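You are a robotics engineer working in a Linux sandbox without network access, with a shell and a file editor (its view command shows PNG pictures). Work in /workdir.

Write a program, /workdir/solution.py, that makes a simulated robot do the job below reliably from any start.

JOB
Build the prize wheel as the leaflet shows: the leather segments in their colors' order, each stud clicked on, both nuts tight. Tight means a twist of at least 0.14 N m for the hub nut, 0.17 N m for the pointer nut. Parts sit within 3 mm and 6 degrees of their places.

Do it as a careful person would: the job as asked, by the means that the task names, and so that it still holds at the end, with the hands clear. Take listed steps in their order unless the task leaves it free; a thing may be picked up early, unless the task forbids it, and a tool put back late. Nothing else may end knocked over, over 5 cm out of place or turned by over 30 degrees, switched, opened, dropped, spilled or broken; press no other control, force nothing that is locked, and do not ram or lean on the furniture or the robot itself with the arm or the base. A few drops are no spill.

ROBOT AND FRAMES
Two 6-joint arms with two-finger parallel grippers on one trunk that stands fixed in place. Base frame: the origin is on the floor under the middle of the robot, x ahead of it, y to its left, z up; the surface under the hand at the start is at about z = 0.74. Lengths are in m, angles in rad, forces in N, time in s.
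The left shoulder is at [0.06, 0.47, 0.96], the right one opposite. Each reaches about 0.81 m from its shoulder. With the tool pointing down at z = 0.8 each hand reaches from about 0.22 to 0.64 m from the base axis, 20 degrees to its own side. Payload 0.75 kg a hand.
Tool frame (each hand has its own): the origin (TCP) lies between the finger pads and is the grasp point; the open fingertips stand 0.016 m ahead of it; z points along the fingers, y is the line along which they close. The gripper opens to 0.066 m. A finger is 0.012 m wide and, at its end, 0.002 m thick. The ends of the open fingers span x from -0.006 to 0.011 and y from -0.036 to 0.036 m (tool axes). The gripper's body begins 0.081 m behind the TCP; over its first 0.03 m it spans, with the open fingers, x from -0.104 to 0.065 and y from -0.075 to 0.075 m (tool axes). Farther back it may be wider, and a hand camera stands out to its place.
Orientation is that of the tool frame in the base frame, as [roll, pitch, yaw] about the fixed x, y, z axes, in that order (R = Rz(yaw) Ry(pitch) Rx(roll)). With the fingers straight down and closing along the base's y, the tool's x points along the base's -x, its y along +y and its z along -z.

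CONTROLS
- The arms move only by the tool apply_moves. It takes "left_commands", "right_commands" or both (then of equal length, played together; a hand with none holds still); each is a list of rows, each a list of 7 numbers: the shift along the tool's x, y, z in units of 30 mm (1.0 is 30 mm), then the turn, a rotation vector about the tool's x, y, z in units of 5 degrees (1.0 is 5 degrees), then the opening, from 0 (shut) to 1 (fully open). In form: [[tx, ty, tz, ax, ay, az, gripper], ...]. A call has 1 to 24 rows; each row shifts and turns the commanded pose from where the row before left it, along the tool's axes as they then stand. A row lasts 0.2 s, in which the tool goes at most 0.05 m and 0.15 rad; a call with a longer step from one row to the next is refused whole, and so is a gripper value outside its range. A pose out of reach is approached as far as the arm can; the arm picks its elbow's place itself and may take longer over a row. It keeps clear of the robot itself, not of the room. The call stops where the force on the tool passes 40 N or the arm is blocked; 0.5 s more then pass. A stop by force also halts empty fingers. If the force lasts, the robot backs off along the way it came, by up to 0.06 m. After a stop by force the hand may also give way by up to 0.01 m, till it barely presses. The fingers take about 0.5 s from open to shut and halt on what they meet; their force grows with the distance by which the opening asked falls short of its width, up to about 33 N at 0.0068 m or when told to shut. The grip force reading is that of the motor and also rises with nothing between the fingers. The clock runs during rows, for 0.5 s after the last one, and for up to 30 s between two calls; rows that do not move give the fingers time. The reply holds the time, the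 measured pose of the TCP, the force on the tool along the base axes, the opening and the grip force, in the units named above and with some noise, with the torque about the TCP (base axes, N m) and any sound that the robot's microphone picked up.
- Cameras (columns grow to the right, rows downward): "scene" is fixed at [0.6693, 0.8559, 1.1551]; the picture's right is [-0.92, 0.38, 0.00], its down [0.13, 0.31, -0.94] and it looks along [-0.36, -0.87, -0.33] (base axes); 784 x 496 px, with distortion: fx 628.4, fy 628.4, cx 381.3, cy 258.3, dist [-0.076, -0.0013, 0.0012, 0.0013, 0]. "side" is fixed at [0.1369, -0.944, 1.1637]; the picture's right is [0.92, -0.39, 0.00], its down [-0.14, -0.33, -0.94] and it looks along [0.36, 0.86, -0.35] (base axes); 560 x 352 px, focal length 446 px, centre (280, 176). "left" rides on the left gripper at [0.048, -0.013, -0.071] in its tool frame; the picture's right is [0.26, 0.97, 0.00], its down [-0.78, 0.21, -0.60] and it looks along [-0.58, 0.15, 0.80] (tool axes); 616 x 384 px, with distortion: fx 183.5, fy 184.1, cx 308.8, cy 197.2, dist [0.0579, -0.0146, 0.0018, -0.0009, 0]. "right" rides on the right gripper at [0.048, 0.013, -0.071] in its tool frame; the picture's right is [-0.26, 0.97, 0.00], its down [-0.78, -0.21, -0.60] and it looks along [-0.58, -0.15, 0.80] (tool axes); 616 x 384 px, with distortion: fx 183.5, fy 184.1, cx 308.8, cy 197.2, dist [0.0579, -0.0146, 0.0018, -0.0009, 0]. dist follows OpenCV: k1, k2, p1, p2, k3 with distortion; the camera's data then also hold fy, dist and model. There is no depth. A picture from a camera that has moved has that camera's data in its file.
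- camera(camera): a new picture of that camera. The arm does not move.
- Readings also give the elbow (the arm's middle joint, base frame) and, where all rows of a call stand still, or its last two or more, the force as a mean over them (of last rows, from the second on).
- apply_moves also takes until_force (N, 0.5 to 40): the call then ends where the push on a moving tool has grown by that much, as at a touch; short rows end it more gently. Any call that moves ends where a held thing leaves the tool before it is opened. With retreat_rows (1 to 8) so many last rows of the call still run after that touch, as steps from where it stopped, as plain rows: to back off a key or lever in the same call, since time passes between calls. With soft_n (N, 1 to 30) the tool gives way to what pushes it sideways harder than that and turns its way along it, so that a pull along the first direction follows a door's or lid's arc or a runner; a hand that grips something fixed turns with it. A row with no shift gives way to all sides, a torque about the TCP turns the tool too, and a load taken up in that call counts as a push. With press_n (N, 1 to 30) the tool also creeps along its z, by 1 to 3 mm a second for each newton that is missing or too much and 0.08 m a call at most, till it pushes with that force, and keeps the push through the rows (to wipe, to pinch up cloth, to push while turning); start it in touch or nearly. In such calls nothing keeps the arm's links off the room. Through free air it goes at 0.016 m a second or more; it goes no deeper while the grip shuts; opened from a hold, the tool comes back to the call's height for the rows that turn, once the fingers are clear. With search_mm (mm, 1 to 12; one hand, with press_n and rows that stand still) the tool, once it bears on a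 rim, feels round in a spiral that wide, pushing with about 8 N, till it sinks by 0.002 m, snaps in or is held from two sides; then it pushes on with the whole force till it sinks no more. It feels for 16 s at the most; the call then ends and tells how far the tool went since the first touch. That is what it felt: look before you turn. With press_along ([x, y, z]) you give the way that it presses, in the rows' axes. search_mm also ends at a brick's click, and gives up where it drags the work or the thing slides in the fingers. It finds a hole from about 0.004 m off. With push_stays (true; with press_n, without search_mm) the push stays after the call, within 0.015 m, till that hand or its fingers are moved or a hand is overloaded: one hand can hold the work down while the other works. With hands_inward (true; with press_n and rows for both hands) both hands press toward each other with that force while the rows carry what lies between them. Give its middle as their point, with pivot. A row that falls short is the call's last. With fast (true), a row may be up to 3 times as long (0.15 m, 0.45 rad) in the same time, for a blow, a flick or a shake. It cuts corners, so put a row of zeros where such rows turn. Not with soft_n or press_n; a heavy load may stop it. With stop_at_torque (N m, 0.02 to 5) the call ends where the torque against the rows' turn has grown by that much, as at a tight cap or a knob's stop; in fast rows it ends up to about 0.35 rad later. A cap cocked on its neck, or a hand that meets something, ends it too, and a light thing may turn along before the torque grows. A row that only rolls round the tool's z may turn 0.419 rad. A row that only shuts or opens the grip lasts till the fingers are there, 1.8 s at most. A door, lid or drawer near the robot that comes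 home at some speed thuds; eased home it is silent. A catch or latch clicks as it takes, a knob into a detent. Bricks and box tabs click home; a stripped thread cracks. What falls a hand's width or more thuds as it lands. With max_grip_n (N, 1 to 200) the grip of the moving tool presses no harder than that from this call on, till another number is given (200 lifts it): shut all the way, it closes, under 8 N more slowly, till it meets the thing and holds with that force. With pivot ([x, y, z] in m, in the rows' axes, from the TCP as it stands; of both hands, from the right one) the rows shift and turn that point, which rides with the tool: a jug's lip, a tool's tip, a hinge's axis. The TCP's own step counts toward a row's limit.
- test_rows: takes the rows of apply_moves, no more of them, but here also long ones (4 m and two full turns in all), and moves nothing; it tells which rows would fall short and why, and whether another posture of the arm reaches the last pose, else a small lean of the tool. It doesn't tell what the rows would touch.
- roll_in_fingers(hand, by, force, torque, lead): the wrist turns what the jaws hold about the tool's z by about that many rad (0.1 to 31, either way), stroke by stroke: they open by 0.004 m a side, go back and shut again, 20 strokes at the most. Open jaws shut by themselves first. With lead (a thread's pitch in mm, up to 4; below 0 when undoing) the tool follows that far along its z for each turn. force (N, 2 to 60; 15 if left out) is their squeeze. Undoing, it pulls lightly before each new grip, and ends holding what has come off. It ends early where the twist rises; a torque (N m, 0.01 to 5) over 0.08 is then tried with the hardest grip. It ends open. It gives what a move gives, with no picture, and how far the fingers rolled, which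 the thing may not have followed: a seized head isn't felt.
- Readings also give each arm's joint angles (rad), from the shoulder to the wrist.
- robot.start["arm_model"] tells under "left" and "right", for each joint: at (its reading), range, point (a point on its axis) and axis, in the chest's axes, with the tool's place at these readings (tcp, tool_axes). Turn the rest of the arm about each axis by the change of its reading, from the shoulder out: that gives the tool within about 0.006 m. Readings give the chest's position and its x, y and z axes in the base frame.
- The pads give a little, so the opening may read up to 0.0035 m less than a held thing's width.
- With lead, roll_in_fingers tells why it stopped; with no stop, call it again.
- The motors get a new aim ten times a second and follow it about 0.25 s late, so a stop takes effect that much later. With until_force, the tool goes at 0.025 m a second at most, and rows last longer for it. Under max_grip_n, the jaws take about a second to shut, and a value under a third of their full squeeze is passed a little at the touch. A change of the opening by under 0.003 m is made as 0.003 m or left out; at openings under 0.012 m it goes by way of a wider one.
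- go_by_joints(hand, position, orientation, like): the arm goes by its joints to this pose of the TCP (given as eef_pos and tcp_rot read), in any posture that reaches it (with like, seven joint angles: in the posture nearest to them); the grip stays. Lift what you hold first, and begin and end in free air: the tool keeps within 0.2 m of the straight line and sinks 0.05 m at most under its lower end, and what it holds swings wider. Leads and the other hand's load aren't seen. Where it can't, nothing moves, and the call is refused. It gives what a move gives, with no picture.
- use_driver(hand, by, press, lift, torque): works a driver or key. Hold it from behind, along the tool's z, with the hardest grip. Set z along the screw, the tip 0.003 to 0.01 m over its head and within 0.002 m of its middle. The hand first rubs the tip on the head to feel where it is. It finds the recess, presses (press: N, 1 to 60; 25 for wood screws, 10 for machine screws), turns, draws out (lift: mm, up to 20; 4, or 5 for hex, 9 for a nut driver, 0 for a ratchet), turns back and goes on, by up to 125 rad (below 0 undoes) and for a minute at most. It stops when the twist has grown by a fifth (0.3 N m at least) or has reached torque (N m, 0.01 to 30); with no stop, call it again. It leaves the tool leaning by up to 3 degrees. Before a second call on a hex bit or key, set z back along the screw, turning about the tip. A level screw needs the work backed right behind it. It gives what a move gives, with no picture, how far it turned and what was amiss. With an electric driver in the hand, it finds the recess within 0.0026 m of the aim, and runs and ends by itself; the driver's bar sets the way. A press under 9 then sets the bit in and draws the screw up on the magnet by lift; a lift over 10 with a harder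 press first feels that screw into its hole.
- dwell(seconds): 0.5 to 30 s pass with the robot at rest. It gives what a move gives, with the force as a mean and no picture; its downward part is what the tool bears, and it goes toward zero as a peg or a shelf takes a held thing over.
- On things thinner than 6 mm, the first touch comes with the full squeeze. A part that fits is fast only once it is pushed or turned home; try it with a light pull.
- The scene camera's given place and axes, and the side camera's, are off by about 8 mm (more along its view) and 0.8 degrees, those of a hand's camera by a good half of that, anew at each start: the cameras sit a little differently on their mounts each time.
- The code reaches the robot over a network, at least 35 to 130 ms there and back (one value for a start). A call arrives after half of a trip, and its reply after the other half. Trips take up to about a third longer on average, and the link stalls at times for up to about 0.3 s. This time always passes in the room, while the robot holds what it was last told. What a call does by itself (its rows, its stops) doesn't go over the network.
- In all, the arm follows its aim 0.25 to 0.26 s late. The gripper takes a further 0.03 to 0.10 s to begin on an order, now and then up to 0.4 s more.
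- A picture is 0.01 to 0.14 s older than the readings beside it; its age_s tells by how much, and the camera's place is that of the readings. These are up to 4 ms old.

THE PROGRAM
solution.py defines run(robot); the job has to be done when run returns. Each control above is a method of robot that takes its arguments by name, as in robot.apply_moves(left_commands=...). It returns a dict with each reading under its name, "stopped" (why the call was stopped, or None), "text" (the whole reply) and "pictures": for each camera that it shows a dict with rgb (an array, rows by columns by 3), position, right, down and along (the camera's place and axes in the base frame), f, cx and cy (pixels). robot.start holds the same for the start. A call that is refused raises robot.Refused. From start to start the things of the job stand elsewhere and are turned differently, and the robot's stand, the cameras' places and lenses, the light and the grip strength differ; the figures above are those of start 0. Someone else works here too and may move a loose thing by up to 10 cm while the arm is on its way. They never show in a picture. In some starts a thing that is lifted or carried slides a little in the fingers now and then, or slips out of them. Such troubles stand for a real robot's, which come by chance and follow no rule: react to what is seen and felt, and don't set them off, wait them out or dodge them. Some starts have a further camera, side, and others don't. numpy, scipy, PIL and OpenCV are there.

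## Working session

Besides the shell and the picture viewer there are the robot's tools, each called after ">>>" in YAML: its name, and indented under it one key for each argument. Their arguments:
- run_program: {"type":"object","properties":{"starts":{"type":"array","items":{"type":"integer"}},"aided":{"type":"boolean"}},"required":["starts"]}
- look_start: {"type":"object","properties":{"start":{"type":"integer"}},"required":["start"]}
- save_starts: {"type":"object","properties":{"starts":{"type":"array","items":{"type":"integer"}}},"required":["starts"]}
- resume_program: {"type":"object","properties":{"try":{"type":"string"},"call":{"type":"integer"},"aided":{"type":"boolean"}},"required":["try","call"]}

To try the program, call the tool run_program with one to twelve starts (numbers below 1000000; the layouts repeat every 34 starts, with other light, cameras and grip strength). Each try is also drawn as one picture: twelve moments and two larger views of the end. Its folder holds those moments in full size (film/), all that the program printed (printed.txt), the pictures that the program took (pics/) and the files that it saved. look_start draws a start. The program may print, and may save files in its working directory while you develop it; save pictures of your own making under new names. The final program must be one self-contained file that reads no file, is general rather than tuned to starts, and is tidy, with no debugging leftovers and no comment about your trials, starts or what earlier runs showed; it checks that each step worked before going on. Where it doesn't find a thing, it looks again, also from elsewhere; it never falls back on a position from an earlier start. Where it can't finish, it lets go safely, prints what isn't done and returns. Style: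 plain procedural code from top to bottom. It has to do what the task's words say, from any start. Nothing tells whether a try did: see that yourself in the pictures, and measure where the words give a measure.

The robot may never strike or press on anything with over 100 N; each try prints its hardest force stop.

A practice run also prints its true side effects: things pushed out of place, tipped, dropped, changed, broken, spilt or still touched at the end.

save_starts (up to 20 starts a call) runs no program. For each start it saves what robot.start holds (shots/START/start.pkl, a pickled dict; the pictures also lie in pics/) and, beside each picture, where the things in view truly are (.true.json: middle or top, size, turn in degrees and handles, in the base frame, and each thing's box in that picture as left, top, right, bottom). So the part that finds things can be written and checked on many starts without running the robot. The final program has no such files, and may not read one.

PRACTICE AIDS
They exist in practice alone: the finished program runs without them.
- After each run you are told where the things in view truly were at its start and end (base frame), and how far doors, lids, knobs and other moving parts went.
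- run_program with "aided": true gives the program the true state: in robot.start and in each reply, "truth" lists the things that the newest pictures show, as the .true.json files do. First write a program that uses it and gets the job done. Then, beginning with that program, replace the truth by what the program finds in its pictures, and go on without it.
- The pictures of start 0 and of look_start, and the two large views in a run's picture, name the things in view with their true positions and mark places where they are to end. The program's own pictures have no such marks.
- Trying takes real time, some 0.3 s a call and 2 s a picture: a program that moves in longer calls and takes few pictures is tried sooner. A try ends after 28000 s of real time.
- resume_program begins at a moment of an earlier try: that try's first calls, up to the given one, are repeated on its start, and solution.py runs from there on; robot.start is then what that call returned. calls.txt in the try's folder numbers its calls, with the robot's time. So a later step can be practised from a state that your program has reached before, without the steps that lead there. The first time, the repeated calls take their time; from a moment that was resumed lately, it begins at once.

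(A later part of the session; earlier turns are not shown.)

View /tmp/a.png

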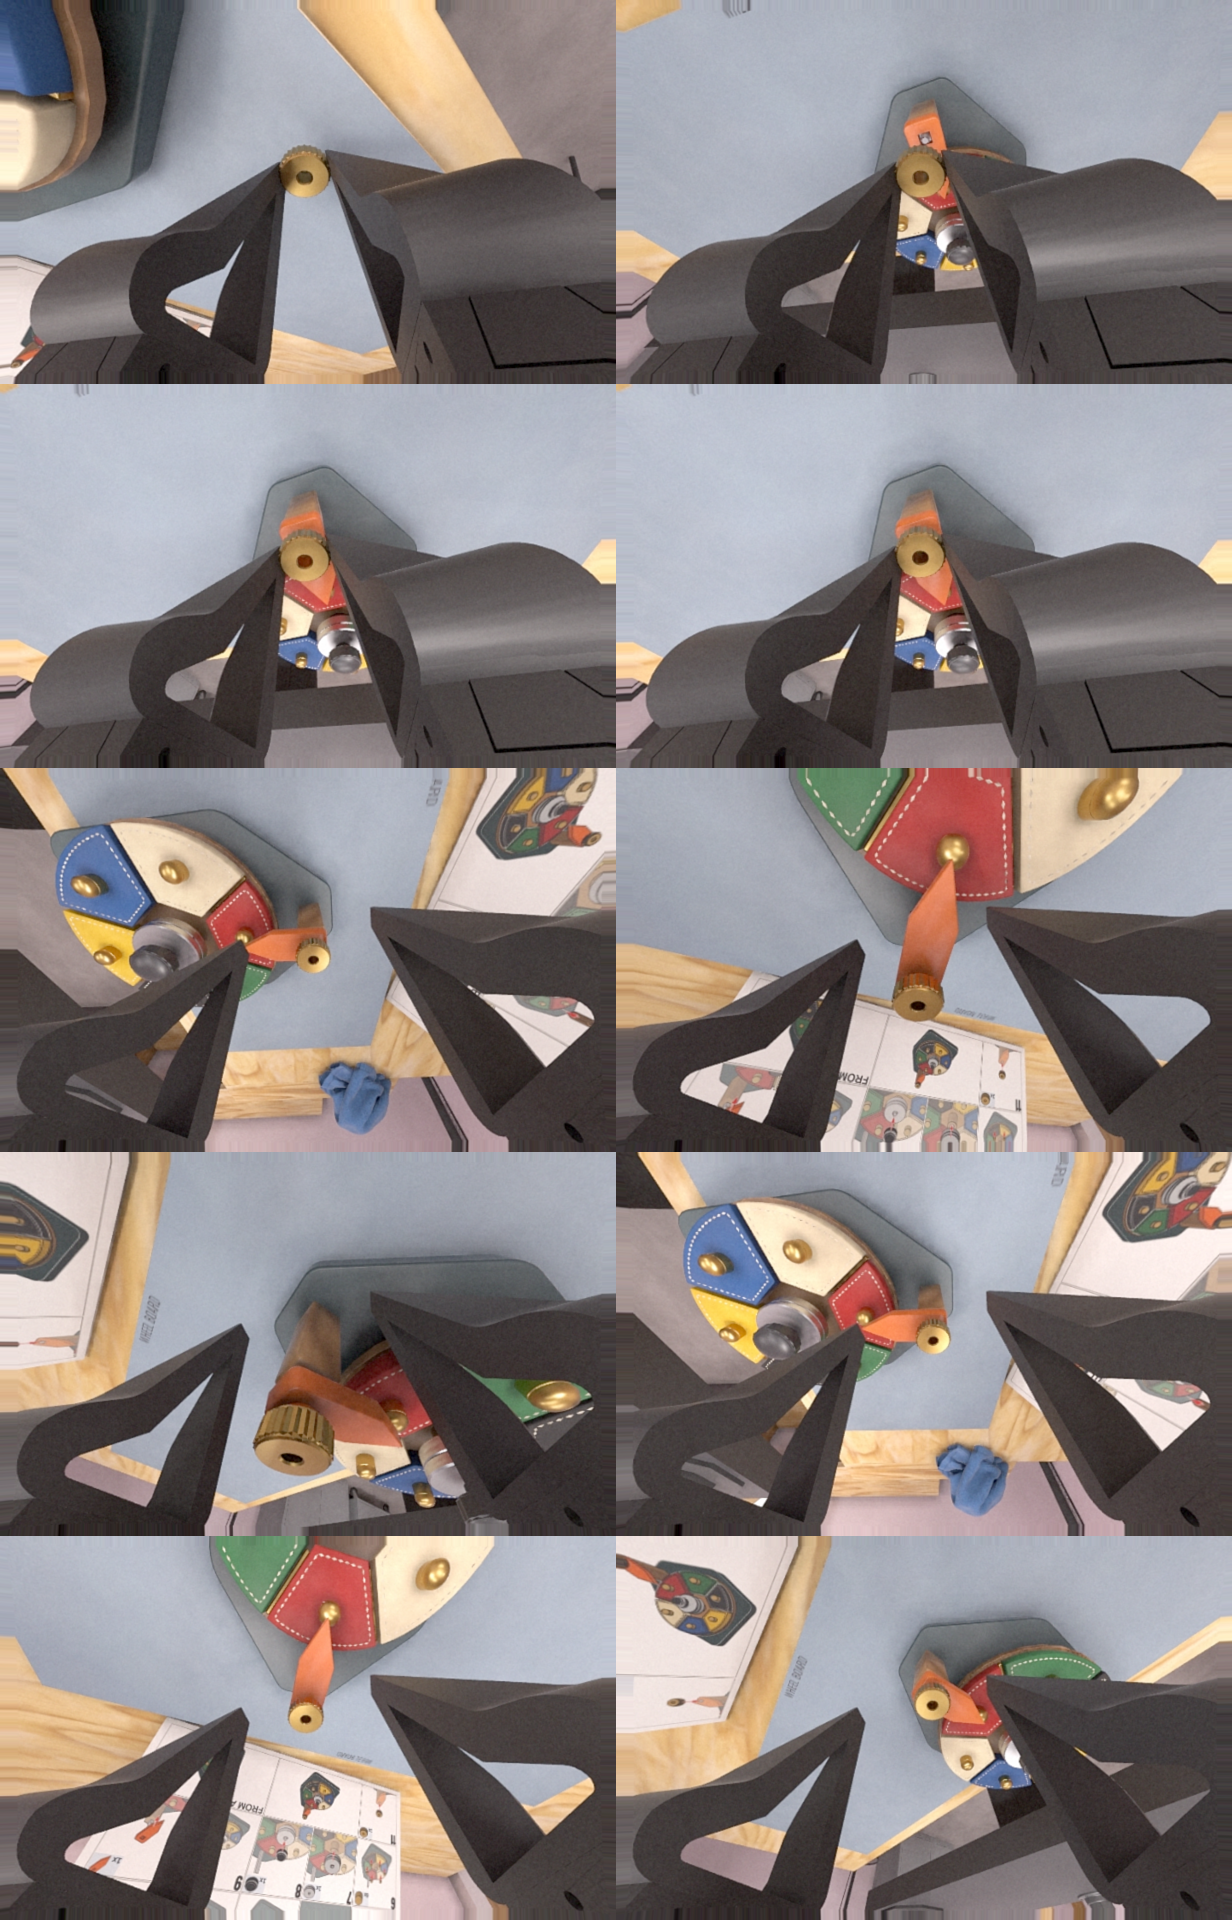

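```bash
cd /workdir && for f in runs/03[4567]_start*/log.txt; do awk -v f=$f '/STATE (hub|pointer) nut_held/{printf "\n%s %s: ", substr(f,6,12), $4} /\] touch /{t=$0; sub(/.*touch /,"",t); last=t} /\] pull /{p=$0; sub(/.*pull /,"",p); split(p,a," "); if(last!=""){gsub(/[\[\]]/,"",last); split(last,b," "); printf " T(%s,%s,%s)", b[1],b[2],b[3]; last=""} n=split(p,c," "); printf " %.1f/%s", a[1], c[n]} /nut_on/{printf " ON"} ' $f; done | tr -d ']' | cut -c1-250
```

```text
035_start224 hub:  T(-0.7,0.6,6.1) 0.3/ ON
035_start224 pointer:  T(0.5,0.6,6.5) 0.2/-12.6 ON
035_start225 hub:  T(-0.3,-0.4,8.1) 0.2/-12.3 ON
035_start225 pointer:  T(0.2,0.8,6.3) 7.7/-3.1 7.2/-1.9 T(0.9,-0.6,5.) 0.2/-11.8 ON
035_start229 hub:  T(0.2,-0.,6.2) 0.1/-13.9 ON
035_start229 pointer:  T(1.1,-0.2,6.9) 1.0/-13.1 ON
035_start230 hub:  T(-0.3,1.,5.7) 0.1/-16.2 ON
035_start230 pointer:  T(0.4,0.3,5.2) 1.4/ 0.1/-13.4 ON
035_start231 hub:  T(0.4,1.1,6.6) 0.2/-13.2 ON
035_start231 pointer:  T(-0.8,0.8,5.8) 1.7/-12.1 -0.3/-13.9 ON
035_start232 hub:  T(-0.3,0.9,6.4) 0.1/-14.1 ON
035_start232 pointer:  T(2.2,0.9,5.5) 0.2/-14.2 ON
035_start233 hub:  T(0.3,1.4,6.3) 0.2/ ON
035_start233 pointer:  T(1.,0.3,5.6) 0.2/-10.7 ON
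035_start235 hub:  T(-0.4,-0.3,6.9) -0.0/-10.4 ON
035_start235 pointer:  T(-1.4,0.1,5.6) 1.3/-10.8 -0.1/-13.9 ON
035_start236 hub:  T(-0.4,-0.7,5.8) 0.1/-15.1 ON
035_start236 pointer:  T(-0.,0.1,5.) 0.3/-13.2 ON
036_start272 hub:  T(-0.7,0.7,6.8) 0.4/-13.6 ON
036_start272 pointer:  T(-0.5,0.,5.3) 0.4/-14.8 ON
036_start274 hub:  T(-0.1,-0.4,6.5) 0.3/-15.3 ON
036_start274 pointer:  T(-0.1,0.3,4.9) 0.3/-14.6 ON
036_start275 hub:  T(0.4,1.3,6.5) 0.1/-10.9 ON
036_start275 pointer:  T(-0.4,0.8,5.3) 3.2/-13.3 1.1/-15.9 ON
036_start276 hub:  T(0.1,-0.2,6.6) -0.0/-15.1 ON
036_start276 pointer:  T(-0.,-0.1,5.1) 1.4/-10.6 -0.1/-12.1 ON
036_start277 hub:  T(-1.5,-0.1,6.5) 0.0/-12.2 ON
036_start277 pointer:  T(-0.1,0.4,5.4) 0.1/-9.2 ON
036_start279 hub:  T(0.2,0.9,6.6) 0.1/-14.7 ON
036_start279 pointer:  T(-0.,0.3,4.9) 0.2/-10.7 ON ON
036_start280 hub:  T(-0.5,0.8,7.1) 0.0/-14.6 ON
036_start280 pointer:  T(0.1,0.8,5.4) 0.1/-3.3 ON
036_start281 hub:  T(0.9,1.6,6.7) 4.5/-4.5 4.6/-6.1 T(-1.3,-0.,6.2) 0.2/-15.5 ON
036_start281 pointer:  T(0.2,0.2,6.8) 4.9/-6.1 6.4/-3.4 T(1.,1.1,6.9) 0.5/-11.6 ON
036_start283 hub:  T(-0.7,0.3,6.6) 0.1/-12.6 ON
036_start283 pointer:  T(-0.3,0.5,4.7) 0.1/-9.2 ON
036_start296 hub:  T(-0.4,0.1,6.3) -0.1/-10.4 ON
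036_start296 pointer:  T(-0.6,0.3,5.4) -0.0/-13.6 ON
036_start302 hub:  T(-1.3,-0.,6.6) 0.1/-13.8 ON
036_start302 pointer:  T(-2.,-0.3,5.5) 0.9/-11.5 ON ON
036_start305 hub:  T(-0.1,0.4,6.2) 0.2/-14.2 ON
036_start305 pointer:  T(1.2,-0.1,4.7) 1.0/ ON
037_start273 hub:  T(-0.5,-0.2,6.5) 0.1/-14.9 ON
037_start273 pointer:  T(-0.3,0.1,5.1) 0.1/-13.8 ON
037_start278 hub:  T(0.2,-0.4,7.5) 0.1/-17.6 ON
037_start278 pointer:  T(0.5,1.1,5.2) 1.3/-12.7 0.1/ ON
037_start282 hub:  T(-0.5,1.3,6.7) 0.0/-14.5 ON
037_start282 pointer:  T(-0.5,1.1,5.3) 1.3/-10.7 -1.1/-6.2 ON
037_start284 hub:  T(-0.2,0.1,6.) 0.2/-13.1 ON
037_start284 pointer:  T(-1.3,0.5,6.1) 1.4/-13.7 1.6/ T(-0.,0.4,7.5) 0.3/-12.8 ON
037_start285 hub:  T(-0.4,-0.1,6.4) -0.0/-11.6 ON
037_start285 pointer:  T(0.2,0.2,4.6) 0.5/-10.4 ON
037_start286 hub:  T(0.4,1.1,6.7) 0.3/-12.7 ON
037_start286 pointer:  T(-0.2,0.8,5.4) 0.2/-11.5 ON
037_start287 hub:  T(0.6,0.1,7.) 0.2/-15.8 ON
037_start287 pointer:  T(3.,0.,5.) 1.2/-12.9 ON
037_start289 hub:  T(0.2,-0.3,6.6) 0.1/-11.1 ON
037_start289 pointer:  T(0.5,0.3,5.3) 0.2/-12.4 ON
037_start290 hub:  T(-0.9,0.4,6.6) 0.2/-14.3 ON
037_start290 pointer:  T(-0.5,0.7,5.3) 0.1/-10.6 ON ON
037_start291 hub:  T(0.5,-0.1,6.9) 0.1/-11.8 ON
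037_start291 pointer:  T(0.7,-0.1,4.4) 1.3/-14.3 2.5/-13.3 3.0/ 1.3/-17.5
037_start292 hub:  T(1.5,0.1,6.3) 0.2/-15.8 ON
037_start292 pointer:  T(-0.8,-0.3,4.7) 0.2/-7.7 ON
```

```bash
cd /workdir && sed -n '1088,1145p' runs/037_start291/log.txt | cut -c1-260; grep -n "PLAN\|RELAY\|RIGHT\|touch\|LEFT\|TROUBLE" runs/037_start291/log.txt | sed -n '1,200p' | cut -c1-150 | awk '/stud 1/{f=1} f' | head -120
```

```text
[1173 1902] STATE stud 5 call 1173
[1175 1908] look mat+71
[1178 1915] look mat+65
[1181 1921] look mat+97
[1181 1921] match stud 6 0.51 lean 90 [-1.  -2.  -0.5]
[1181 1921] located stud 6 [0.33  0.364 0.744] lean 90 T:[1. 4. 3.] y-175 t89 z[0.738, 0.757]
[1181 1921] RIGHT stud 6 left 7.026754553809447 20.418782967418228
[1184 1935] look stud6+70 mat+88
[1185 1938] poise [ 2.1 -0.7 -1. ]
[1186 1938] look stud6+49
[1187 1939] swing [ 1.6 -0.1 -1.1]
[1188 1940] swing [-0.5  0.8 -1.1]
[1189 1940] swing [-0.3 -0.9 -1.8]
[1190 1942] poise [ 0.4 -0.4 -1.8]
[1191 1944] grasp stud 6 [ 6.7  0.3 -5.   0.   0.4 -0.5] short 7.3 way [-0.  9. 20.]
[1192 1946]    REPLY apply_moves {} ['stopped in row 2 (left hand): the force on the tool passed its limit at 40 N (the readings are from after the stop); the commanded pose is now the measured one']
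[1192 1946] TROUBLE the left arm was stopped in row 2 (left hand): the force on the tool passed its limit at 40 N (the readings are from after the stop) 
[1192 1946] RIGHT stud 6 left 6.8017043898808005 14.708853995508663
[1195 1955] look stud6+83 mat+97
[1196 1958] poise [ 1.1 -1.4 -0.3]
[1197 1958] look stud6+78
[1198 1959] swing [ 0.3 -0.9 -0.1]
[1199 1961] poise [-0.   0.6  0.4]
[1200 1963] grasp stud 6 [-6.3 -0.3 -2.9 -0.1 -0.6 -0.4] short 6.0 way [-0.  9. 20.]
[1201 1964] on short 5.9 [-12.   7.  32.]
[1201 1964] TROUBLE the fingers are held up beside the stud 6 
[1202 1965]    REPLY apply_moves {} ['stopped in row 2 (left hand): the force on the tool passed its limit at 41 N (the readings are from after the stop); the commanded pose is now the measured one']
[1202 1965] TROUBLE the left arm was stopped in row 2 (left hand): the force on the tool passed its limit at 41 N (the readings are from after the stop) 
[1205 1976] look mat+70
[1208 1982] look mat+75
[1211 1989] look mat+96
[1211 1989] match stud 6 0.48 lean 0 [ 0.   6.  -0.5]
[1211 1989] located stud 6 [0.33  0.369 0.749] lean 10 T:[ 1. -1. -2.] y-175 t89 z[0.738, 0.757]
[1211 1989] PLAN stud 6 ('left', 10, 60, np.float64(4.45))
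[1211 1989] wheel 59.99999999999998
[1214 2011] look disc+62
[1217 2016] stroke [-0.2 -2.2  1.2 -0.  -0.2  0.1] [ 1.4  4.9  0.1 -0.3  0.1 -0.2]
[1220 2018] look plin+98 disc+60 blue+84 crea+91 red?94 gree?88 blac?70 yell?66
[1220 2018] colours [0.8 0.  0.  0.  0.  0. ]
[1220 2018] dial error 1.709213368805328 disc [0.45, -0.06, 0.805] y30 t0 z0.788
[1220 2018] wheel 2.2182561077193963
[1220 2018] PLAN stud 6 ('left', 10, 0, np.float64(3.23))
[1223 2034] look stud6+61 mat+77
[1224 2037] poise [-0.5  0.5 -1.9]
[1225 2037] look stud6+66
[1226 2039] poise [-0.6 -0.1 -1.1]
[1227 2041] grasp stud 6 [-0.5  0.3 -1.9  0.1 -0.   0.1] short 1.9 way [ 1.  5. 19.]
[1230 2043] look stud6+86
[1230 2043] held 0.0141 [ 0.3 -0.  -1.3  0.2 -1.2  0.1]
[1230 2043] STATE stud 6_held call 1230
[1232 2047] look stud6+88 plin+76 disc+67 blue?84 crea+67 red+72 gree+81 blac?70 yell?66
[1233 2050] poise [-0.8 -0.7 -1.4]
[1234 2050] slip check 0.7848503089523091 0.7848503089523091
[1234 2050] look stud6+78 plin+75 disc+62 blue?84 crea+59 red+62 gree+70 blac?70 yell?66
[1235 2052] swing [ 0.8  2.6 -2.1]
[1236 2054] poise [0.2 0.5 0.1]
[1237 2054] swing [-0.2  0.1 -1.5]
[1238 2057] poise [-1.2  0.4 -2.2]
384:[422 690] PLAN stud 1 ('right', 5, 0, np.float64(1.87))
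401:[441 736] touch [-0.   0.5  5.9  0.1 -0.1  0.2]
407:[448 742] LEFT stud 1 [ 0.7 -0.2  1.   0.1  0.  -0. ] T:far
414:[457 766] PLAN stud 2 ('left', 15, 0, np.float64(2.21))
438:[482 813] touch [ 1.2 -1.   7.7 -0.1 -0.4  0.1]
454:[498 835] touch [ 0.5  0.3  7.8 -0.1  0.   0.4]
465:[509 851] touch [-0.2 -1.5  8.8 -0.2 -0.6 -0.2]
471:[515 858] touch [ 2.5 -1.3  8.1 -0.4 -0.5  0.1]
490:[534 884] touch [-0.4 -1.1  8.9  0.1  0.1 -0. ]
503:[547 900] touch [-0.1 -2.5  8.  -0.3 -0.1  0.1]
509:[553 908] touch [ 0.9  0.6  4.9 -0.  -0.1 -0.1]
515:[560 914] LEFT stud 2 [ 0.5 -0.1  0.8 -0.1  0.1 -0. ] T:far
522:[568 933] PLAN stud 3 ('left', -35, 0, np.float64(3.5))
546:[595 982] touch [ 0.2 -0.7  8.9 -0.3 -0.2 -0.1]
557:[606 998] touch [ 1.3 -0.7  9.  -0.2 -0.4 -0.3]
575:[624 1023] touch [ 0.2 -0.5  8.9 -0.  -0.7 -0.4]
592:[641 1046] touch [ 0.4  0.1  9.  -0.  -0.2 -0.1]
612:[661 1074] touch [ 0.7 -1.7  8.8  0.  -0.4 -0.4]
631:[680 1100] touch [-0.6  0.9  9.1  0.1  0.1 -0.1]
643:[692 1116] touch [ 3.2 -2.6  8.8 -0.4 -0.4 -0.2]
656:[705 1133] touch [-0.   0.9  8.9 -0.2 -0.1  0.1]
673:[722 1158] touch [-1.2  0.7  8.4  0.2 -0.  -0.2]
689:[738 1180] touch [ 0.1  0.4  8.5 -0.3 -0.2  0.1]
713:[762 1219] touch [-1.6 -1.4  8.2 -0.4 -0.3 -0.1]
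727:[776 1239] touch [ 1.1 -2.3  7.6  0.1 -0.3 -0.1]
728:[777 1240] TROUBLE the stud 3 does not find its pin 
737:[796 1279] PLAN stud 3 ('left', 20, 0, np.float64(3.08))
756:[817 1320] touch [ 0.2 -0.4  5.5  0.1  0.   0.2]
763:[824 1326] LEFT stud 3 [ 0.3 -0.2  1.1 -0.3  0.2 -0. ] T:[1. 1. 0.] y163 t0 z[0.811, 0.826]
770:[832 1346] PLAN stud 4 ('right', 30, 0, np.float64(3.33))
802:[867 1422] touch [-0.4  0.1  5.6 -0.3 -0.2  0.1]
809:[874 1429] LEFT stud 4 [ 0.1  1.   1.9 -0.1  0.  -0. ] T:[ 1.  1. -1.] y122 t0 z[0.811, 0.826]
816:[884 1455] PLAN stud 5 ('left', 10, 105, np.float64(4.01))
830:[902 1504] PLAN stud 5 ('left', 10, 0, np.float64(2.46))
859:[932 1559] touch [-0.4  0.2  7.5 -0.2 -0.1  0.1]
876:[949 1583] touch [-0.6  1.   7.7  0.   0.   0. ]
901:[974 1620] touch [-0.3 -1.4  7.9 -0.4 -0.1 -0. ]
925:[998 1655] touch [ 1.8  0.1  7.5 -0.2 -0.3  0. ]
929:[1002 1660] touch [ 1.3 -1.1  7.2  0.  -0.4  0. ]
948:[1021 1686] touch [ 0.8  2.8  7.6  0.2 -0.  -0. ]
957:[1029 1696] touch [ 1.   0.7  7.6 -0.2 -0.3  0.1]
973:[1044 1716] touch [ 1.6 -1.4  7.2 -0.1 -0.2  0. ]
984:[1055 1730] touch [-0.5 -1.9  6.6 -0.2 -0.1  0.1]
992:[1063 1741] touch [-1.1 -0.3  7.6 -0.2 -0.4 -0.5]
1011:[1082 1768] touch [ 1.4 -2.3  6.8 -0.4 -0.2  0.1]
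1028:[1099 1791] touch [ 0.6 -0.   6.9 -0.3 -0.3  0.1]
1029:[1100 1792] TROUBLE the stud 5 does not find its pin 
1038:[1121 1827] PLAN stud 5 ('left', 10, 0, np.float64(1.88))
1062:[1147 1871] touch [-0.2 -1.3  7.9 -0.  -0.1 -0.1]
1081:[1166 1896] touch [ 0.5  0.1  6.3  0.2 -0.2  0.1]
1087:[1173 1902] LEFT stud 5 [ 1.5  1.5 -0.  -0.2  0.1 -0. ] T:[1. 1. 1.] y114 t0 z[0.811, 0.826]
1094:[1181 1921] RIGHT stud 6 left 7.026754553809447 20.418782967418228
1104:[1192 1946] TROUBLE the left arm was stopped in row 2 (left hand): the force on the tool passed its limit at 40 N (the readings are from after th
1105:[1192 1946] RIGHT stud 6 left 6.8017043898808005 14.708853995508663
1113:[1201 1964] TROUBLE the fingers are held up beside the stud 6 
1115:[1202 1965] TROUBLE the left arm was stopped in row 2 (left hand): the force on the tool passed its limit at 41 N (the readings are from after th
1121:[1211 1989] PLAN stud 6 ('left', 10, 60, np.float64(4.45))
1129:[1220 2018] PLAN stud 6 ('left', 10, 0, np.float64(3.23))
1151:[1243 2064] touch [ 1.2 -1.5  9.  -0.3 -0.3 -0.2]
1166:[1258 2085] touch [-0.7 -1.7  8.3 -0.4 -0.1 -0. ]
1173:[1264 2093] touch [ 0.6  0.3  8.8 -0.1 -0.1  0.3]
1191:[1282 2118] touch [ 1.9 -0.9  8.8  0.6 -0.6 -0.1]
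1211:[1301 2142] touch [ 0.6 -1.   9.1  0.4 -0.3 -0.5]
1224:[1314 2159] touch [ 0.6 -2.2  8.9  0.  -0.1  0.1]
1238:[1328 2177] touch [ 0.1  0.3  9.2 -0.2 -0.2 -0.1]
1257:[1346 2201] touch [ 2.  -1.   9.4  0.  -0.3  0.1]
1273:[1362 2225] touch [-1.1 -1.8  9.1 -0.1 -0.1 -0.1]
1290:[1379 2248] touch [ 1.8  1.   8.9 -0.  -0.  -0.3]
1301:[1390 2263] touch [-1.8 -1.2  9.2 -0.3 -0.1  0.2]
1319:[1408 2288] touch [ 2.5 -0.2  8.9 -0.3 -0.2 -0.2]
1320:[1409 2288] TROUBLE the stud 6 does not find its pin 
1329:[1430 2323] RIGHT stud 6 left 4.000439964835965 20.001200857720637
1344:[1456 2369] PLAN stud 6 ('left', 10, 0, np.float64(2.62))
1372:[1486 2422] touch [ 0.7 -0.   8.1  0.2 -0.2 -0.4]
1391:[1504 2447] touch [-0.6 -1.2  9.  -0.2  0.4  0.2]
1405:[1518 2466] touch [0.4 0.4 6.3 0.1 0.3 0.1]
1412:[1525 2472] LEFT stud 6 [ 0.5 -0.1  0.6 -0.2  0.1 -0. ] T:[1. 0. 1.] y179 t0 z[0.811, 0.826]
1486:[1606 2592] PLAN cover ('right', -45, 0, np.float64(6.56))
1487:[1606 2592] RELAY cover left 5 1.4329567427878551 [ 0.37  -0.02   0.752]
1501:[1625 2622] PLAN cover ('right', 0, 0, np.float64(0.04))
1513:[1639 2650] touch [-1.   0.1  4.9 -0.2  0.   0.2]
1519:[1646 2658] LEFT cover [-0.3  1.3 -1.6 -0.2 -0.4 -0. ] T:[2. 0. 2.] y-91 t0 z[0.812, 0.83]
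1534:[1662 2680] PLAN hub nut None
1535:[1662 2680] RELAY hub nut left 0 1.098448845711944 [ 0.36  -0.01   0.752]
1549:[1683 2712] PLAN hub nut ('right', 0, 0, np.float64(0.0))
1571:[1708 2755] touch [ 0.5 -0.1  6.9 -0.  -0.4  0.6]
1634:[1813 3018] PLAN post ('right', -35, 0, np.float64(2.82))
1660:[1837 3057] touch [ 0.1  0.4 65.   0.1 -0.2 -0.1]
1667:[1845 3068] LEFT post [ 0.6  0.8 -1.  -1.   0.6 -0. ] T:[2. 2. 1.] y-86 t0 z[0.772, 0.832]
1668:[1845 3068] PLAN arrow None
1669:[1845 3068] RELAY arrow left 30 3.8631204836939634 [ 0.372 -0.031  0.752]
1680:[1862 3095] PLAN arrow ('right', 0, 0, np.float64(0.55))
1701:[1884 3134] touch [ 0.  -0.2  4.4 -0.1  0.1 -0.1]
1707:[1891 3140] LEFT arrow [-0.8 -0.5  1.1  0.9  0.6  0. ] T:[ 2.  0. -2.] y-86 t5 z[0.828, 0.844]
1714:[1901 3165] PLAN pointer nut None
1715:[1901 3165] RELAY pointer nut left 0 1.291648104029879 [ 0.36  -0.01   0.752]
1728:[1920 3196] PLAN pointer nut ('right', 0, 0, np.float64(0.01))
1753:[1946 3241] touch [ 0.7 -0.1  4.4 -0.  -0.2  0.3]
1766:[1963 3282] TROUBLE the right arm was stopped in row 4 (right hand): the force on the tool passed its limit at 40 N (the readings are from after 
1770:[1967 3288] TROUBLE the right arm was stopped in row 7 (right hand): the held thing left the tool 
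1827:[2145 3781] TROUBLE the pointer nut is not to be found 
1880:[2314 4245] TROUBLE the pointer nut is not to be found 
1933:[2484 4710] TROUBLE the pointer nut is not to be found 
1990:[2661 5201] TROUBLE the pointer nut is not to be found 
2047:[2838 5696] TROUBLE the pointer nut is not to be found 
```

```bash
cd /workdir && cat src/g_plan.py
```

```text
# ---------------------------------------------------------------- choosing grips and places

# Where the pads take each kind of part (mm), and the tool's yaws that fit it (degrees; None for any).
GRIPS = {'plinth': ((0, 0, 36), None), 'bush': ((0, 0, 8), None), 'disc': ((0, 0, 22), None),
         'segment': ((-3.3, 0, 7), (90, 270)), 'stud': ((0, 0, 6.5), None), 'cover': ((0, 0, 8), None),
         'hub nut': ((0, 0, 12), None), 'post': ((0, 0, 36), (0, 90, 180, 270)), 'arrow': ((10, 0, 6.2), (0, 180)),
         'pointer nut': ((0, 0, 10.5), None)}
FINGERTIP = BLADE[:2] * [MM, 0, MM]
ROOMY_RANGE = JOINT_RANGE + [[0, 0, 0, 0.25, 0, 0.1], [-0.1, -0.05, -0.1, -0.25, -0.1, -0.1]]
UTMOST_RANGE = ROOMY_RANGE + 0.05 * STRETCH + [[0] * 6, [0, 0.035, 0, 0, 0, 0]]
EASY_SPAN = 0.55
PRESS_OPENING = 4 * MM
TRUNK = np.array([0.185, np.inf, 0.89])


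def skin(shape, spacing):
    """Points along all edges of a shape."""
    return np.vstack([np.linspace(*ends, int(norm(ends[1] - ends[0]) / spacing) + 2) for ends in shape.ends])


BARE_FINGER, BARE_BODY = solid([BLADE, KNUCKLE, FINGER_ROOT]), solid([BODY])
FINGER_SKIN, BODY_SKIN = skin(BARE_FINGER, 4 * MM), skin(BARE_BODY, 10 * MM)
MAT_CORE = solid([prism(mirrored([(163, 418), (-163, 418)]), 0, 8)])


def distance_to(shape, frame, points):
    """How near points come to a shape, up to 2 cm."""
    points, nearest = carry(inverse(frame), points), 0.02
    for hull in shape.hulls:
        near = points[norm(points - hull.middle) < hull.radius + 0.02]
        if len(near):
            nearest = min(nearest, (near @ hull.planes[:, :3].T + hull.planes[:, 3]).max(1).min())
    return nearest


def room(tool, opening, skip=None):
    """The least distance of the gripper from things. Table and mat, which may be touched, count as smaller."""
    pieces = [(BARE_FINGER, frame, FINGER_SKIN) for frame in finger_frames(tool, opening)]
    pieces.append((BARE_BODY, tool, BODY_SKIN))
    points = np.vstack([carry(frame, spots) for _, frame, spots in pieces])
    nearest = points[:, 2].min() - TABLE + 4 * MM
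    for thing in world.things.values():
        frame = place(thing)
        if thing.kind == 'mat':
            distance = distance_to(MAT_CORE, frame, points)
            nearest = min(nearest, max(distance, 1.5 * MM + distance / 4))
        elif thing is not skip and norm(middle(thing) - tool[:3, 3]) < thing.shape.radius + 0.2:
            corners = carry(frame, thing.shape.points)
            nearest = min(nearest, distance_to(thing.shape, frame, points),
                          *(distance_to(shape, piece, corners) for shape, piece, _ in pieces))
    return nearest


def crowding(tool, opening, skip=None, turn=0.0):
    """How cramped the gripper is, with the wheel turned by an angle; infinite if it touches."""
    disc = world.things['disc']
    present, disc.local = disc.local, turned(disc.local, turn)
    free = room(tool, opening, skip)
    disc.local = present
    return np.inf if free < 1 * MM else np.interp(free / MM, (1, 2, 5), (3.5, 1.2, 0))


def strain(hand, tool, bounds=ROOMY_RANGE):
    """How awkward a pose is for the arm; infinite if it or the way up from it is out of reach."""
    joints = joints_at(hand, tool)
    if (joints < bounds[0]).any() or (joints > bounds[1]).any():
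        return np.inf
    if not reachable(hand, raised(tool, 0.03), 0.1) or (carry(tool, GRIPPER_CORNERS) < TRUNK).all(1).any():
        return np.inf
    return 0.1 * joints[5] ** 2 + 0.5 * joints[3] ** 2 + 3 * max(0, 0.95 - joints[2]) + 20 * max(0, joints[1] - 1.05)


def option(frame, cost=0.0, turn=0.0):
    """A pose to choose, with its cost and the turn of the wheel that it needs."""
    return Record(frame=frame, cost=cost, turn=turn)


def failures_at(tool):
    """How often a grip has failed at about this pose."""
    return sum(norm(gap(tool, failed) / np.repeat([0.012, 0.15], 3)) < 1 for failed in world.failed_grips)


def cheapest(hand, options, opening, skip, limit, bounds=ROOMY_RANGE):
    """The tool pose with the lowest cost under a limit, counting strain, crowding and failed grips."""
    best = None
    rated = [option(choice.frame, choice.cost + strain(hand, choice.frame, bounds), choice.turn)
             for choice in options if choice.cost < limit]
    for choice in sorted(rated, key=lambda choice: choice.cost):
        if choice.cost >= limit:
            break
        choice.cost += crowding(choice.frame, opening, skip, choice.turn) + 1.5 * failures_at(choice.frame)
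        if choice.cost < limit:
            best, limit = choice, choice.cost
    return best


def pads_at(point, axes, floor, aside=0.0):
    """The tool with its pads at or beside a point, or as much higher as keeps its tips off a floor."""
    point = point + aside * axes[:, 0]
    tips = (FINGERTIP - PAD) @ axes[2] + point[2]
    return pose(point - axes @ PAD + max(0, floor + 2 * MM - tips.min()) * Z, axes)


def tips_on(point, axes):
    """The tool with its fingertips resting on a point."""
    return pose(point - axes @ FINGERTIP.mean(0) + np.ptp(FINGERTIP @ axes[2]) / 2 * Z, axes)


def approach_opening(thing):
    return min(thing.shape.width + 14 * MM, FULL_OPENING)


def release_opening(thing):
    return thing.shape.width + 8 * MM


def leeway(thing):
    """How far off its middle a part may be gripped, to keep clear of what is next to it."""
    return (0, -2 * MM, 2 * MM) if thing.kind == 'stud' else (0,)


def plan_move(thing, places, most_tilt=45, keep_turn=False, bounds=ROOMY_RANGE):
    """The best hand and grip with which an upright thing gets to one of some places, or None."""
    along_mat = heading((inverse(place(thing)) @ place(world.things['mat']))[:3, 0]) / DEG
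    point, yaws = np.array(GRIPS[thing.kind][0]) * MM, GRIPS[thing.kind][1] or along_mat + np.arange(0, 360, 18)
    groups = [[yaw] for yaw in yaws] if keep_turn or thing.shape.symmetry == 1 else [yaws]
    tilts = sorted(range(-most_tilt, most_tilt + 1, 5), key=abs)
    best, limit = None, np.inf
    for tilt, hand, group, aside in itertools.product(tilts, world.hands.values(), groups, leeway(thing)):
        grips = [pads_at(point, tool_axes(yaw * DEG, tilt * DEG), 0, aside) for yaw in group]
        starts = [option(place(thing) @ grip, max(tilt / 15, -tilt / 20) + 0.5 * bool(aside)) for grip in grips]
        start = cheapest(hand, starts, approach_opening(thing), None, limit, bounds)
        if start:
            ends = [option(end.frame @ grip, start.cost + end.cost, end.turn) for end in places for grip in grips]
            end = cheapest(hand, ends, release_opening(thing), thing, limit)
            if end:
                grip, limit = inverse(place(thing)) @ start.frame, end.cost
                best = Record(hand=hand, grip=grip, target=end.frame @ inverse(grip), turn=end.turn, cost=end.cost,
                              tilt=tilt)
    return best


def footprint(thing):
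    return carry(place(thing), thing.shape.points)


def clearance(skip, *reserved):
    """A function that tells how far points on the table are from things and from reserved areas."""
    free = np.ones((400, 250), np.uint8)
    others = [footprint(thing) for thing in world.things.values() if thing.kind != 'mat' and thing not in skip]
    for points in (*others, *reserved):
        cells = (points[:, :2] + [0, 0.8]) / CELL
        cv2.fillConvexPoly(free, cv2.convexHull(cells.round().astype(np.int32)), 0)
    distances = cv2.distanceTransform(free, cv2.DIST_L2, 5) * CELL

    def at(points):
        cells = np.clip((points[..., :2] + [0, 0.8]) / CELL, 0, [249, 399]).round().astype(int)
        return distances[cells[..., 1], cells[..., 0]]
    return at


def free_places(thing, receiver, giver, *reserved):
    """Places on the mat where one hand can leave a thing upright for another."""
    radius = norm((thing.shape.points - thing.shape.middle)[:, :2]).max()
    points = np.array([(x, y, MAT) for x in np.arange(0.28, 0.62, 0.01) for y in np.arange(-0.5, 0.5, 0.01)])
    free = clearance([thing], *reserved)(points) - radius
    costs = ((0.04 - free).clip(0) / 0.02 + (span(receiver, points) - EASY_SPAN).clip(0) / 0.01
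             + (span(giver, points) - EASY_SPAN).clip(0) / 0.05 + norm(points - place(thing)[:3, 3]) / 0.5
             + ~on_mat(points, radius + 0.025) * 0.5)
    costs[(free < 8 * MM) | ~on_mat(points, min(radius + 0.01, 0.04))] = np.inf
    places = []
    while len(places) < 5 and costs.min() < np.inf:
        places.append((points[costs.argmin()], costs.min()))
        costs[norm(points - places[-1][0]) < 0.035] = np.inf
    yaws = np.arange(0, 360, 30) * DEG if thing.shape.symmetry in (1, 4) else [0.0]
    return [option(rested(thing.shape, spin(yaw * Z), point), cost) for point, cost in places for yaw in yaws]


def strain_to_right(hand, frame):
    """How awkward the grip would be that sets a part upright from a pose on its side."""
    if lean(frame) < 60 * DEG:
        return 0.0
    return min(strain(hand, pose(frame[:3, 3], tool_axes(heading(way * frame[:3, 2]), -way * 45 * DEG)))
               for way in (1, -1))


def plan_righting(thing, *reserved):
    """A grip and a place with which a tumbled part gets upright, or else onto its side in the open; or None."""
    frame = place(thing)
    point = carry(frame, np.array(GRIPS[thing.kind][0]) * MM)
    hand, floor = nearest_hand(point), footprint(thing)[:, 2].min()
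    lines = [frame[:3, :3] @ spin(yaw * DEG * Z) @ Y for yaw in GRIPS[thing.kind][1] or range(0, 360, 10)]
    flattest = min(abs(across[2]) for across in lines)
    yaws = {round(heading(across) / DEG - 90) for across in lines if abs(across[2]) < flattest + 0.03}
    if thing.kind == 'stud' and abs(frame[2, 2]) < 0.3:
        yaws |= {round(heading(frame[:3, 2]) / DEG + side) for side in (-90, 90)}
    spots = {tuple(end.frame[:2, 3]): end for end in free_places(thing, hand, hand, *reserved)}.values()
    choices = []
    for yaw, aside, first, last in itertools.product(yaws, leeway(thing), range(-45, 46, 5), range(-45, 46, 5)):
        tool = pads_at(point, tool_axes(yaw * DEG, first * DEG), floor, aside)
        left = np.arccos(np.clip(tool_axes(0, last * DEG)[2] @ tool[:3, :3].T @ frame[:3, 2], -1, 1)) / DEG
        if left < 27 or 65 < left < 110:
            cost = max(0, left - 12) / 6 if left < 27 else 9 + max(0, left - 88) / 5
            cost += (first ** 2 + last ** 2) / 1500 + 0.5 * bool(aside)
            choices.append((cost, (yaw, aside, first), last, tool))
    best, limit, starts = None, np.inf, {}
    for cost, key, last, tool in sorted(choices, key=lambda choice: choice[0]):
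        if key not in starts:
            starts[key] = cheapest(hand, [option(tool)], approach_opening(thing), None, limit - cost)
        if starts[key]:
            grip = inverse(frame) @ tool
            ends = [option(set_on_floor(thing, grip, pose(end.frame[:3, 3], tool_axes(way * DEG, last * DEG))),
                           cost + starts[key].cost + end.cost)
                    for end in spots for way in range(0, 360, 30) if cost + end.cost < limit]
            for end in ends:
                end.cost += strain_to_right(hand, end.frame @ inverse(grip))
            end = cheapest(hand, ends, release_opening(thing), thing, limit)
            if end:
                best, limit = Record(hand=hand, grip=grip, target=end.frame @ inverse(grip), cost=end.cost), end.cost
    return best


def set_on_floor(thing, grip, tool):
    """The tool raised or lowered until its tips or the thing in its grip meet the floor."""
    points = np.vstack([carry(tool @ inverse(grip), thing.shape.points), carry(tool, FINGERTIP)])
    return raised(tool, floor_height(tool[:3, 3]) - points[:, 2].min())


def plan_dial(turn):
    """The hand and the poses with which shut fingertips turn the wheel by an angle, or None."""
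    disc, best, limit = world.things['disc'], None, np.inf
    shares = np.linspace(0, 1, 2 * int(abs(turn) / 0.25) + 3)
    segments = [thing.local[:3, 3] for thing in world.things.values()
                if thing.kind == 'segment' and thing.parent is disc]
    for tilt, hand, sector, side in itertools.product(range(0, 40, 8), world.hands.values(), range(6), (17, -17)):
        point = spin((60 * sector + side) * DEG * Z) @ [0.078, 0, 7.8 * MM]
        point[2] += 14 * MM * any(norm(point - segment) < 0.035 for segment in segments)
        points = [carry(turned(place(disc), share * turn), point) for share in shares]
        way = outward(hand, points[len(points) // 2])
        tools = [tips_on(point, tool_axes(way, tilt * DEG)) for point in points]
        cost = tilt / 15 + max(strain(hand, tool) for tool in tools) + hand.name.startswith('l') * 0.1
        for share, tool in zip(shares, tools):
            if cost < limit:
                cost += crowding(raised(tool, 6 * MM), 0, None, share * turn) / len(tools)
        if cost < limit:
            best, limit = Record(hand=hand, tools=tools, opening=0), cost
    return best


def plan_press(stud):
    """The hand, its pose and the turn of the wheel with which the fingertips bear on a stud, or None."""
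    disc, best = world.things['disc'], None
    for hand in world.hands.values():
        options = []
        for turn, tilt, twist in itertools.product(np.arange(-150, 181, 30) * DEG, range(0, 21, 4), (0, -90, 90)):
            top = carry(turned(place(disc), turn) @ stud.local, stud.shape.height * Z)
            axes = tool_axes(outward(hand, top) + twist * DEG, tilt * DEG, outward(hand, top))
            options.append(option(tips_on(top, axes), tilt / 10 + (3 + abs(turn)) * bool(turn), turn))
        choice = cheapest(hand, options, PRESS_OPENING, stud, best.cost if best else np.inf)
        if choice:
            best, choice.hand = choice, hand
    return best


def plan_slide(thing):
    """The hand and the poses with which two fingertips slide a flat part to where it is easier to grip, or None."""
    frame, free = place(thing), clearance([thing])
    top = carry(frame, np.array([*GRIPS[thing.kind][0][:2], 0]) * MM + thing.shape.height * Z)
    hand, outline = nearest_hand(top), skin(thing.shape, 0.01)
    way, least = outward(hand, top), min(free(carry(frame, outline)).min(), 6 * MM)
    grips = [pads_at(np.array(GRIPS[thing.kind][0]) * MM, tool_axes(yaw * DEG, tilt * DEG), 0)
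             for yaw in GRIPS[thing.kind][1] or [0, 60, 120] for tilt in (-30, -15, 0, 15, 30)]

    def trouble(frame):
        wrists = np.array([carry(frame @ grip, -LINKS[2] * Z) for grip in grips])
        return max(span(hand, wrists).min(), 0.5) - 2 * min(free(carry(frame, outline)).min(), 0.015)

    choices = []
    for length, bearing, turn in itertools.product((0, 0.02, 0.04, 0.07), range(0, 360, 30), (-35, -20, 0, 20, 35)):
        moves = [pose(top + share * length * spin(bearing * DEG * Z)[:, 0], spin(share * turn * DEG * Z)) @ pose(-top)
                 for share in np.linspace(0, 1, 6)]
        swept = np.array([carry(move @ frame, outline) for move in moves])
        climbs = (on_mat(swept) & (swept[..., 2] < MAT - 3 * MM)).sum(1)
        if free(swept).min() >= least and climbs.max() <= climbs[0] + 2 and in_work_area(swept[-1]).all():
            if on_mat(carry(moves[-1], top), 0.01) or not on_mat(top):
                choices.append((trouble(moves[-1] @ frame) + 0.05 * length, turn, moves))
    for cost, turn, moves in sorted(choices, key=lambda choice: choice[0])[:40]:
        for tilt in range(0, 50, 5):
            tools = [move @ tips_on(top, tool_axes(way - turn * DEG / 2, tilt * DEG)) for move in moves]
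            if cost < trouble(frame) and all(strain(hand, tool) + crowding(tool, 0.014, thing) < 4 for tool in tools):
                return Record(hand=hand, tools=tools, opening=0.014)
    return None


def plan_drag(handle, rate, fixed):
    """A move of the plinth by a handle on its spindle, with the parts that are in its way; or None.

    rate tells the cost of places for spindle and pointer pin. The things in fixed stay where they are.
    """
    plinth, things = world.things['plinth'], list(world.things.values())
    frame, shares = place(plinth), np.linspace(0.1, 1, 10)
    outline = carry(frame, skin(solid([plinth.shape.hulls[0].points / MM]), 0.01))
    corners = carry(frame, plinth.shape.hulls[0].points)
    loose = {thing: clearance(things, footprint(thing)) for thing in things
             if thing.kind not in ('mat', 'plinth') and not thing.mounted}
    shifts = np.array([(x, y, 0) for x in np.arange(-0.2, 0.1, 0.01) for y in np.arange(-0.3, 0.3, 0.01)] + [0 * Z])
    costs = rate(frame[:3, 3] + shifts, carry(frame, POINTER_PIN * X) + shifts) + norm(shifts) / 0.3
    choices = []
    for shift, cost in zip(shifts, costs):
        if cost < costs[-1] - 0.5 and (on_mat(corners + shift, -0.01) >= on_mat(corners, -0.01)).all():
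            swept, margins = outline + shares[:, None, None] * shift, 0.01 + 0.1 * shares * norm(shift)
            in_way = [thing for thing, free in loose.items()
                      if (free(swept).min(1) < np.minimum(free(outline).min() - CELL, margins)).any()]
            choices.append((cost + sum(np.inf if thing in fixed else 1.5 for thing in in_way), shift, in_way))
    for cost, shift, in_way in sorted(choices, key=lambda choice: choice[0]):
        plan = cost < costs[-1] - 0.5 and plan_move(handle, [option(pose(shift) @ place(handle))], 35, keep_turn=True)
        if plan:
            plan.shift, plan.in_way, plan.lane = shift, in_way, np.vstack([corners, corners + shift])
            return plan
    return None
```

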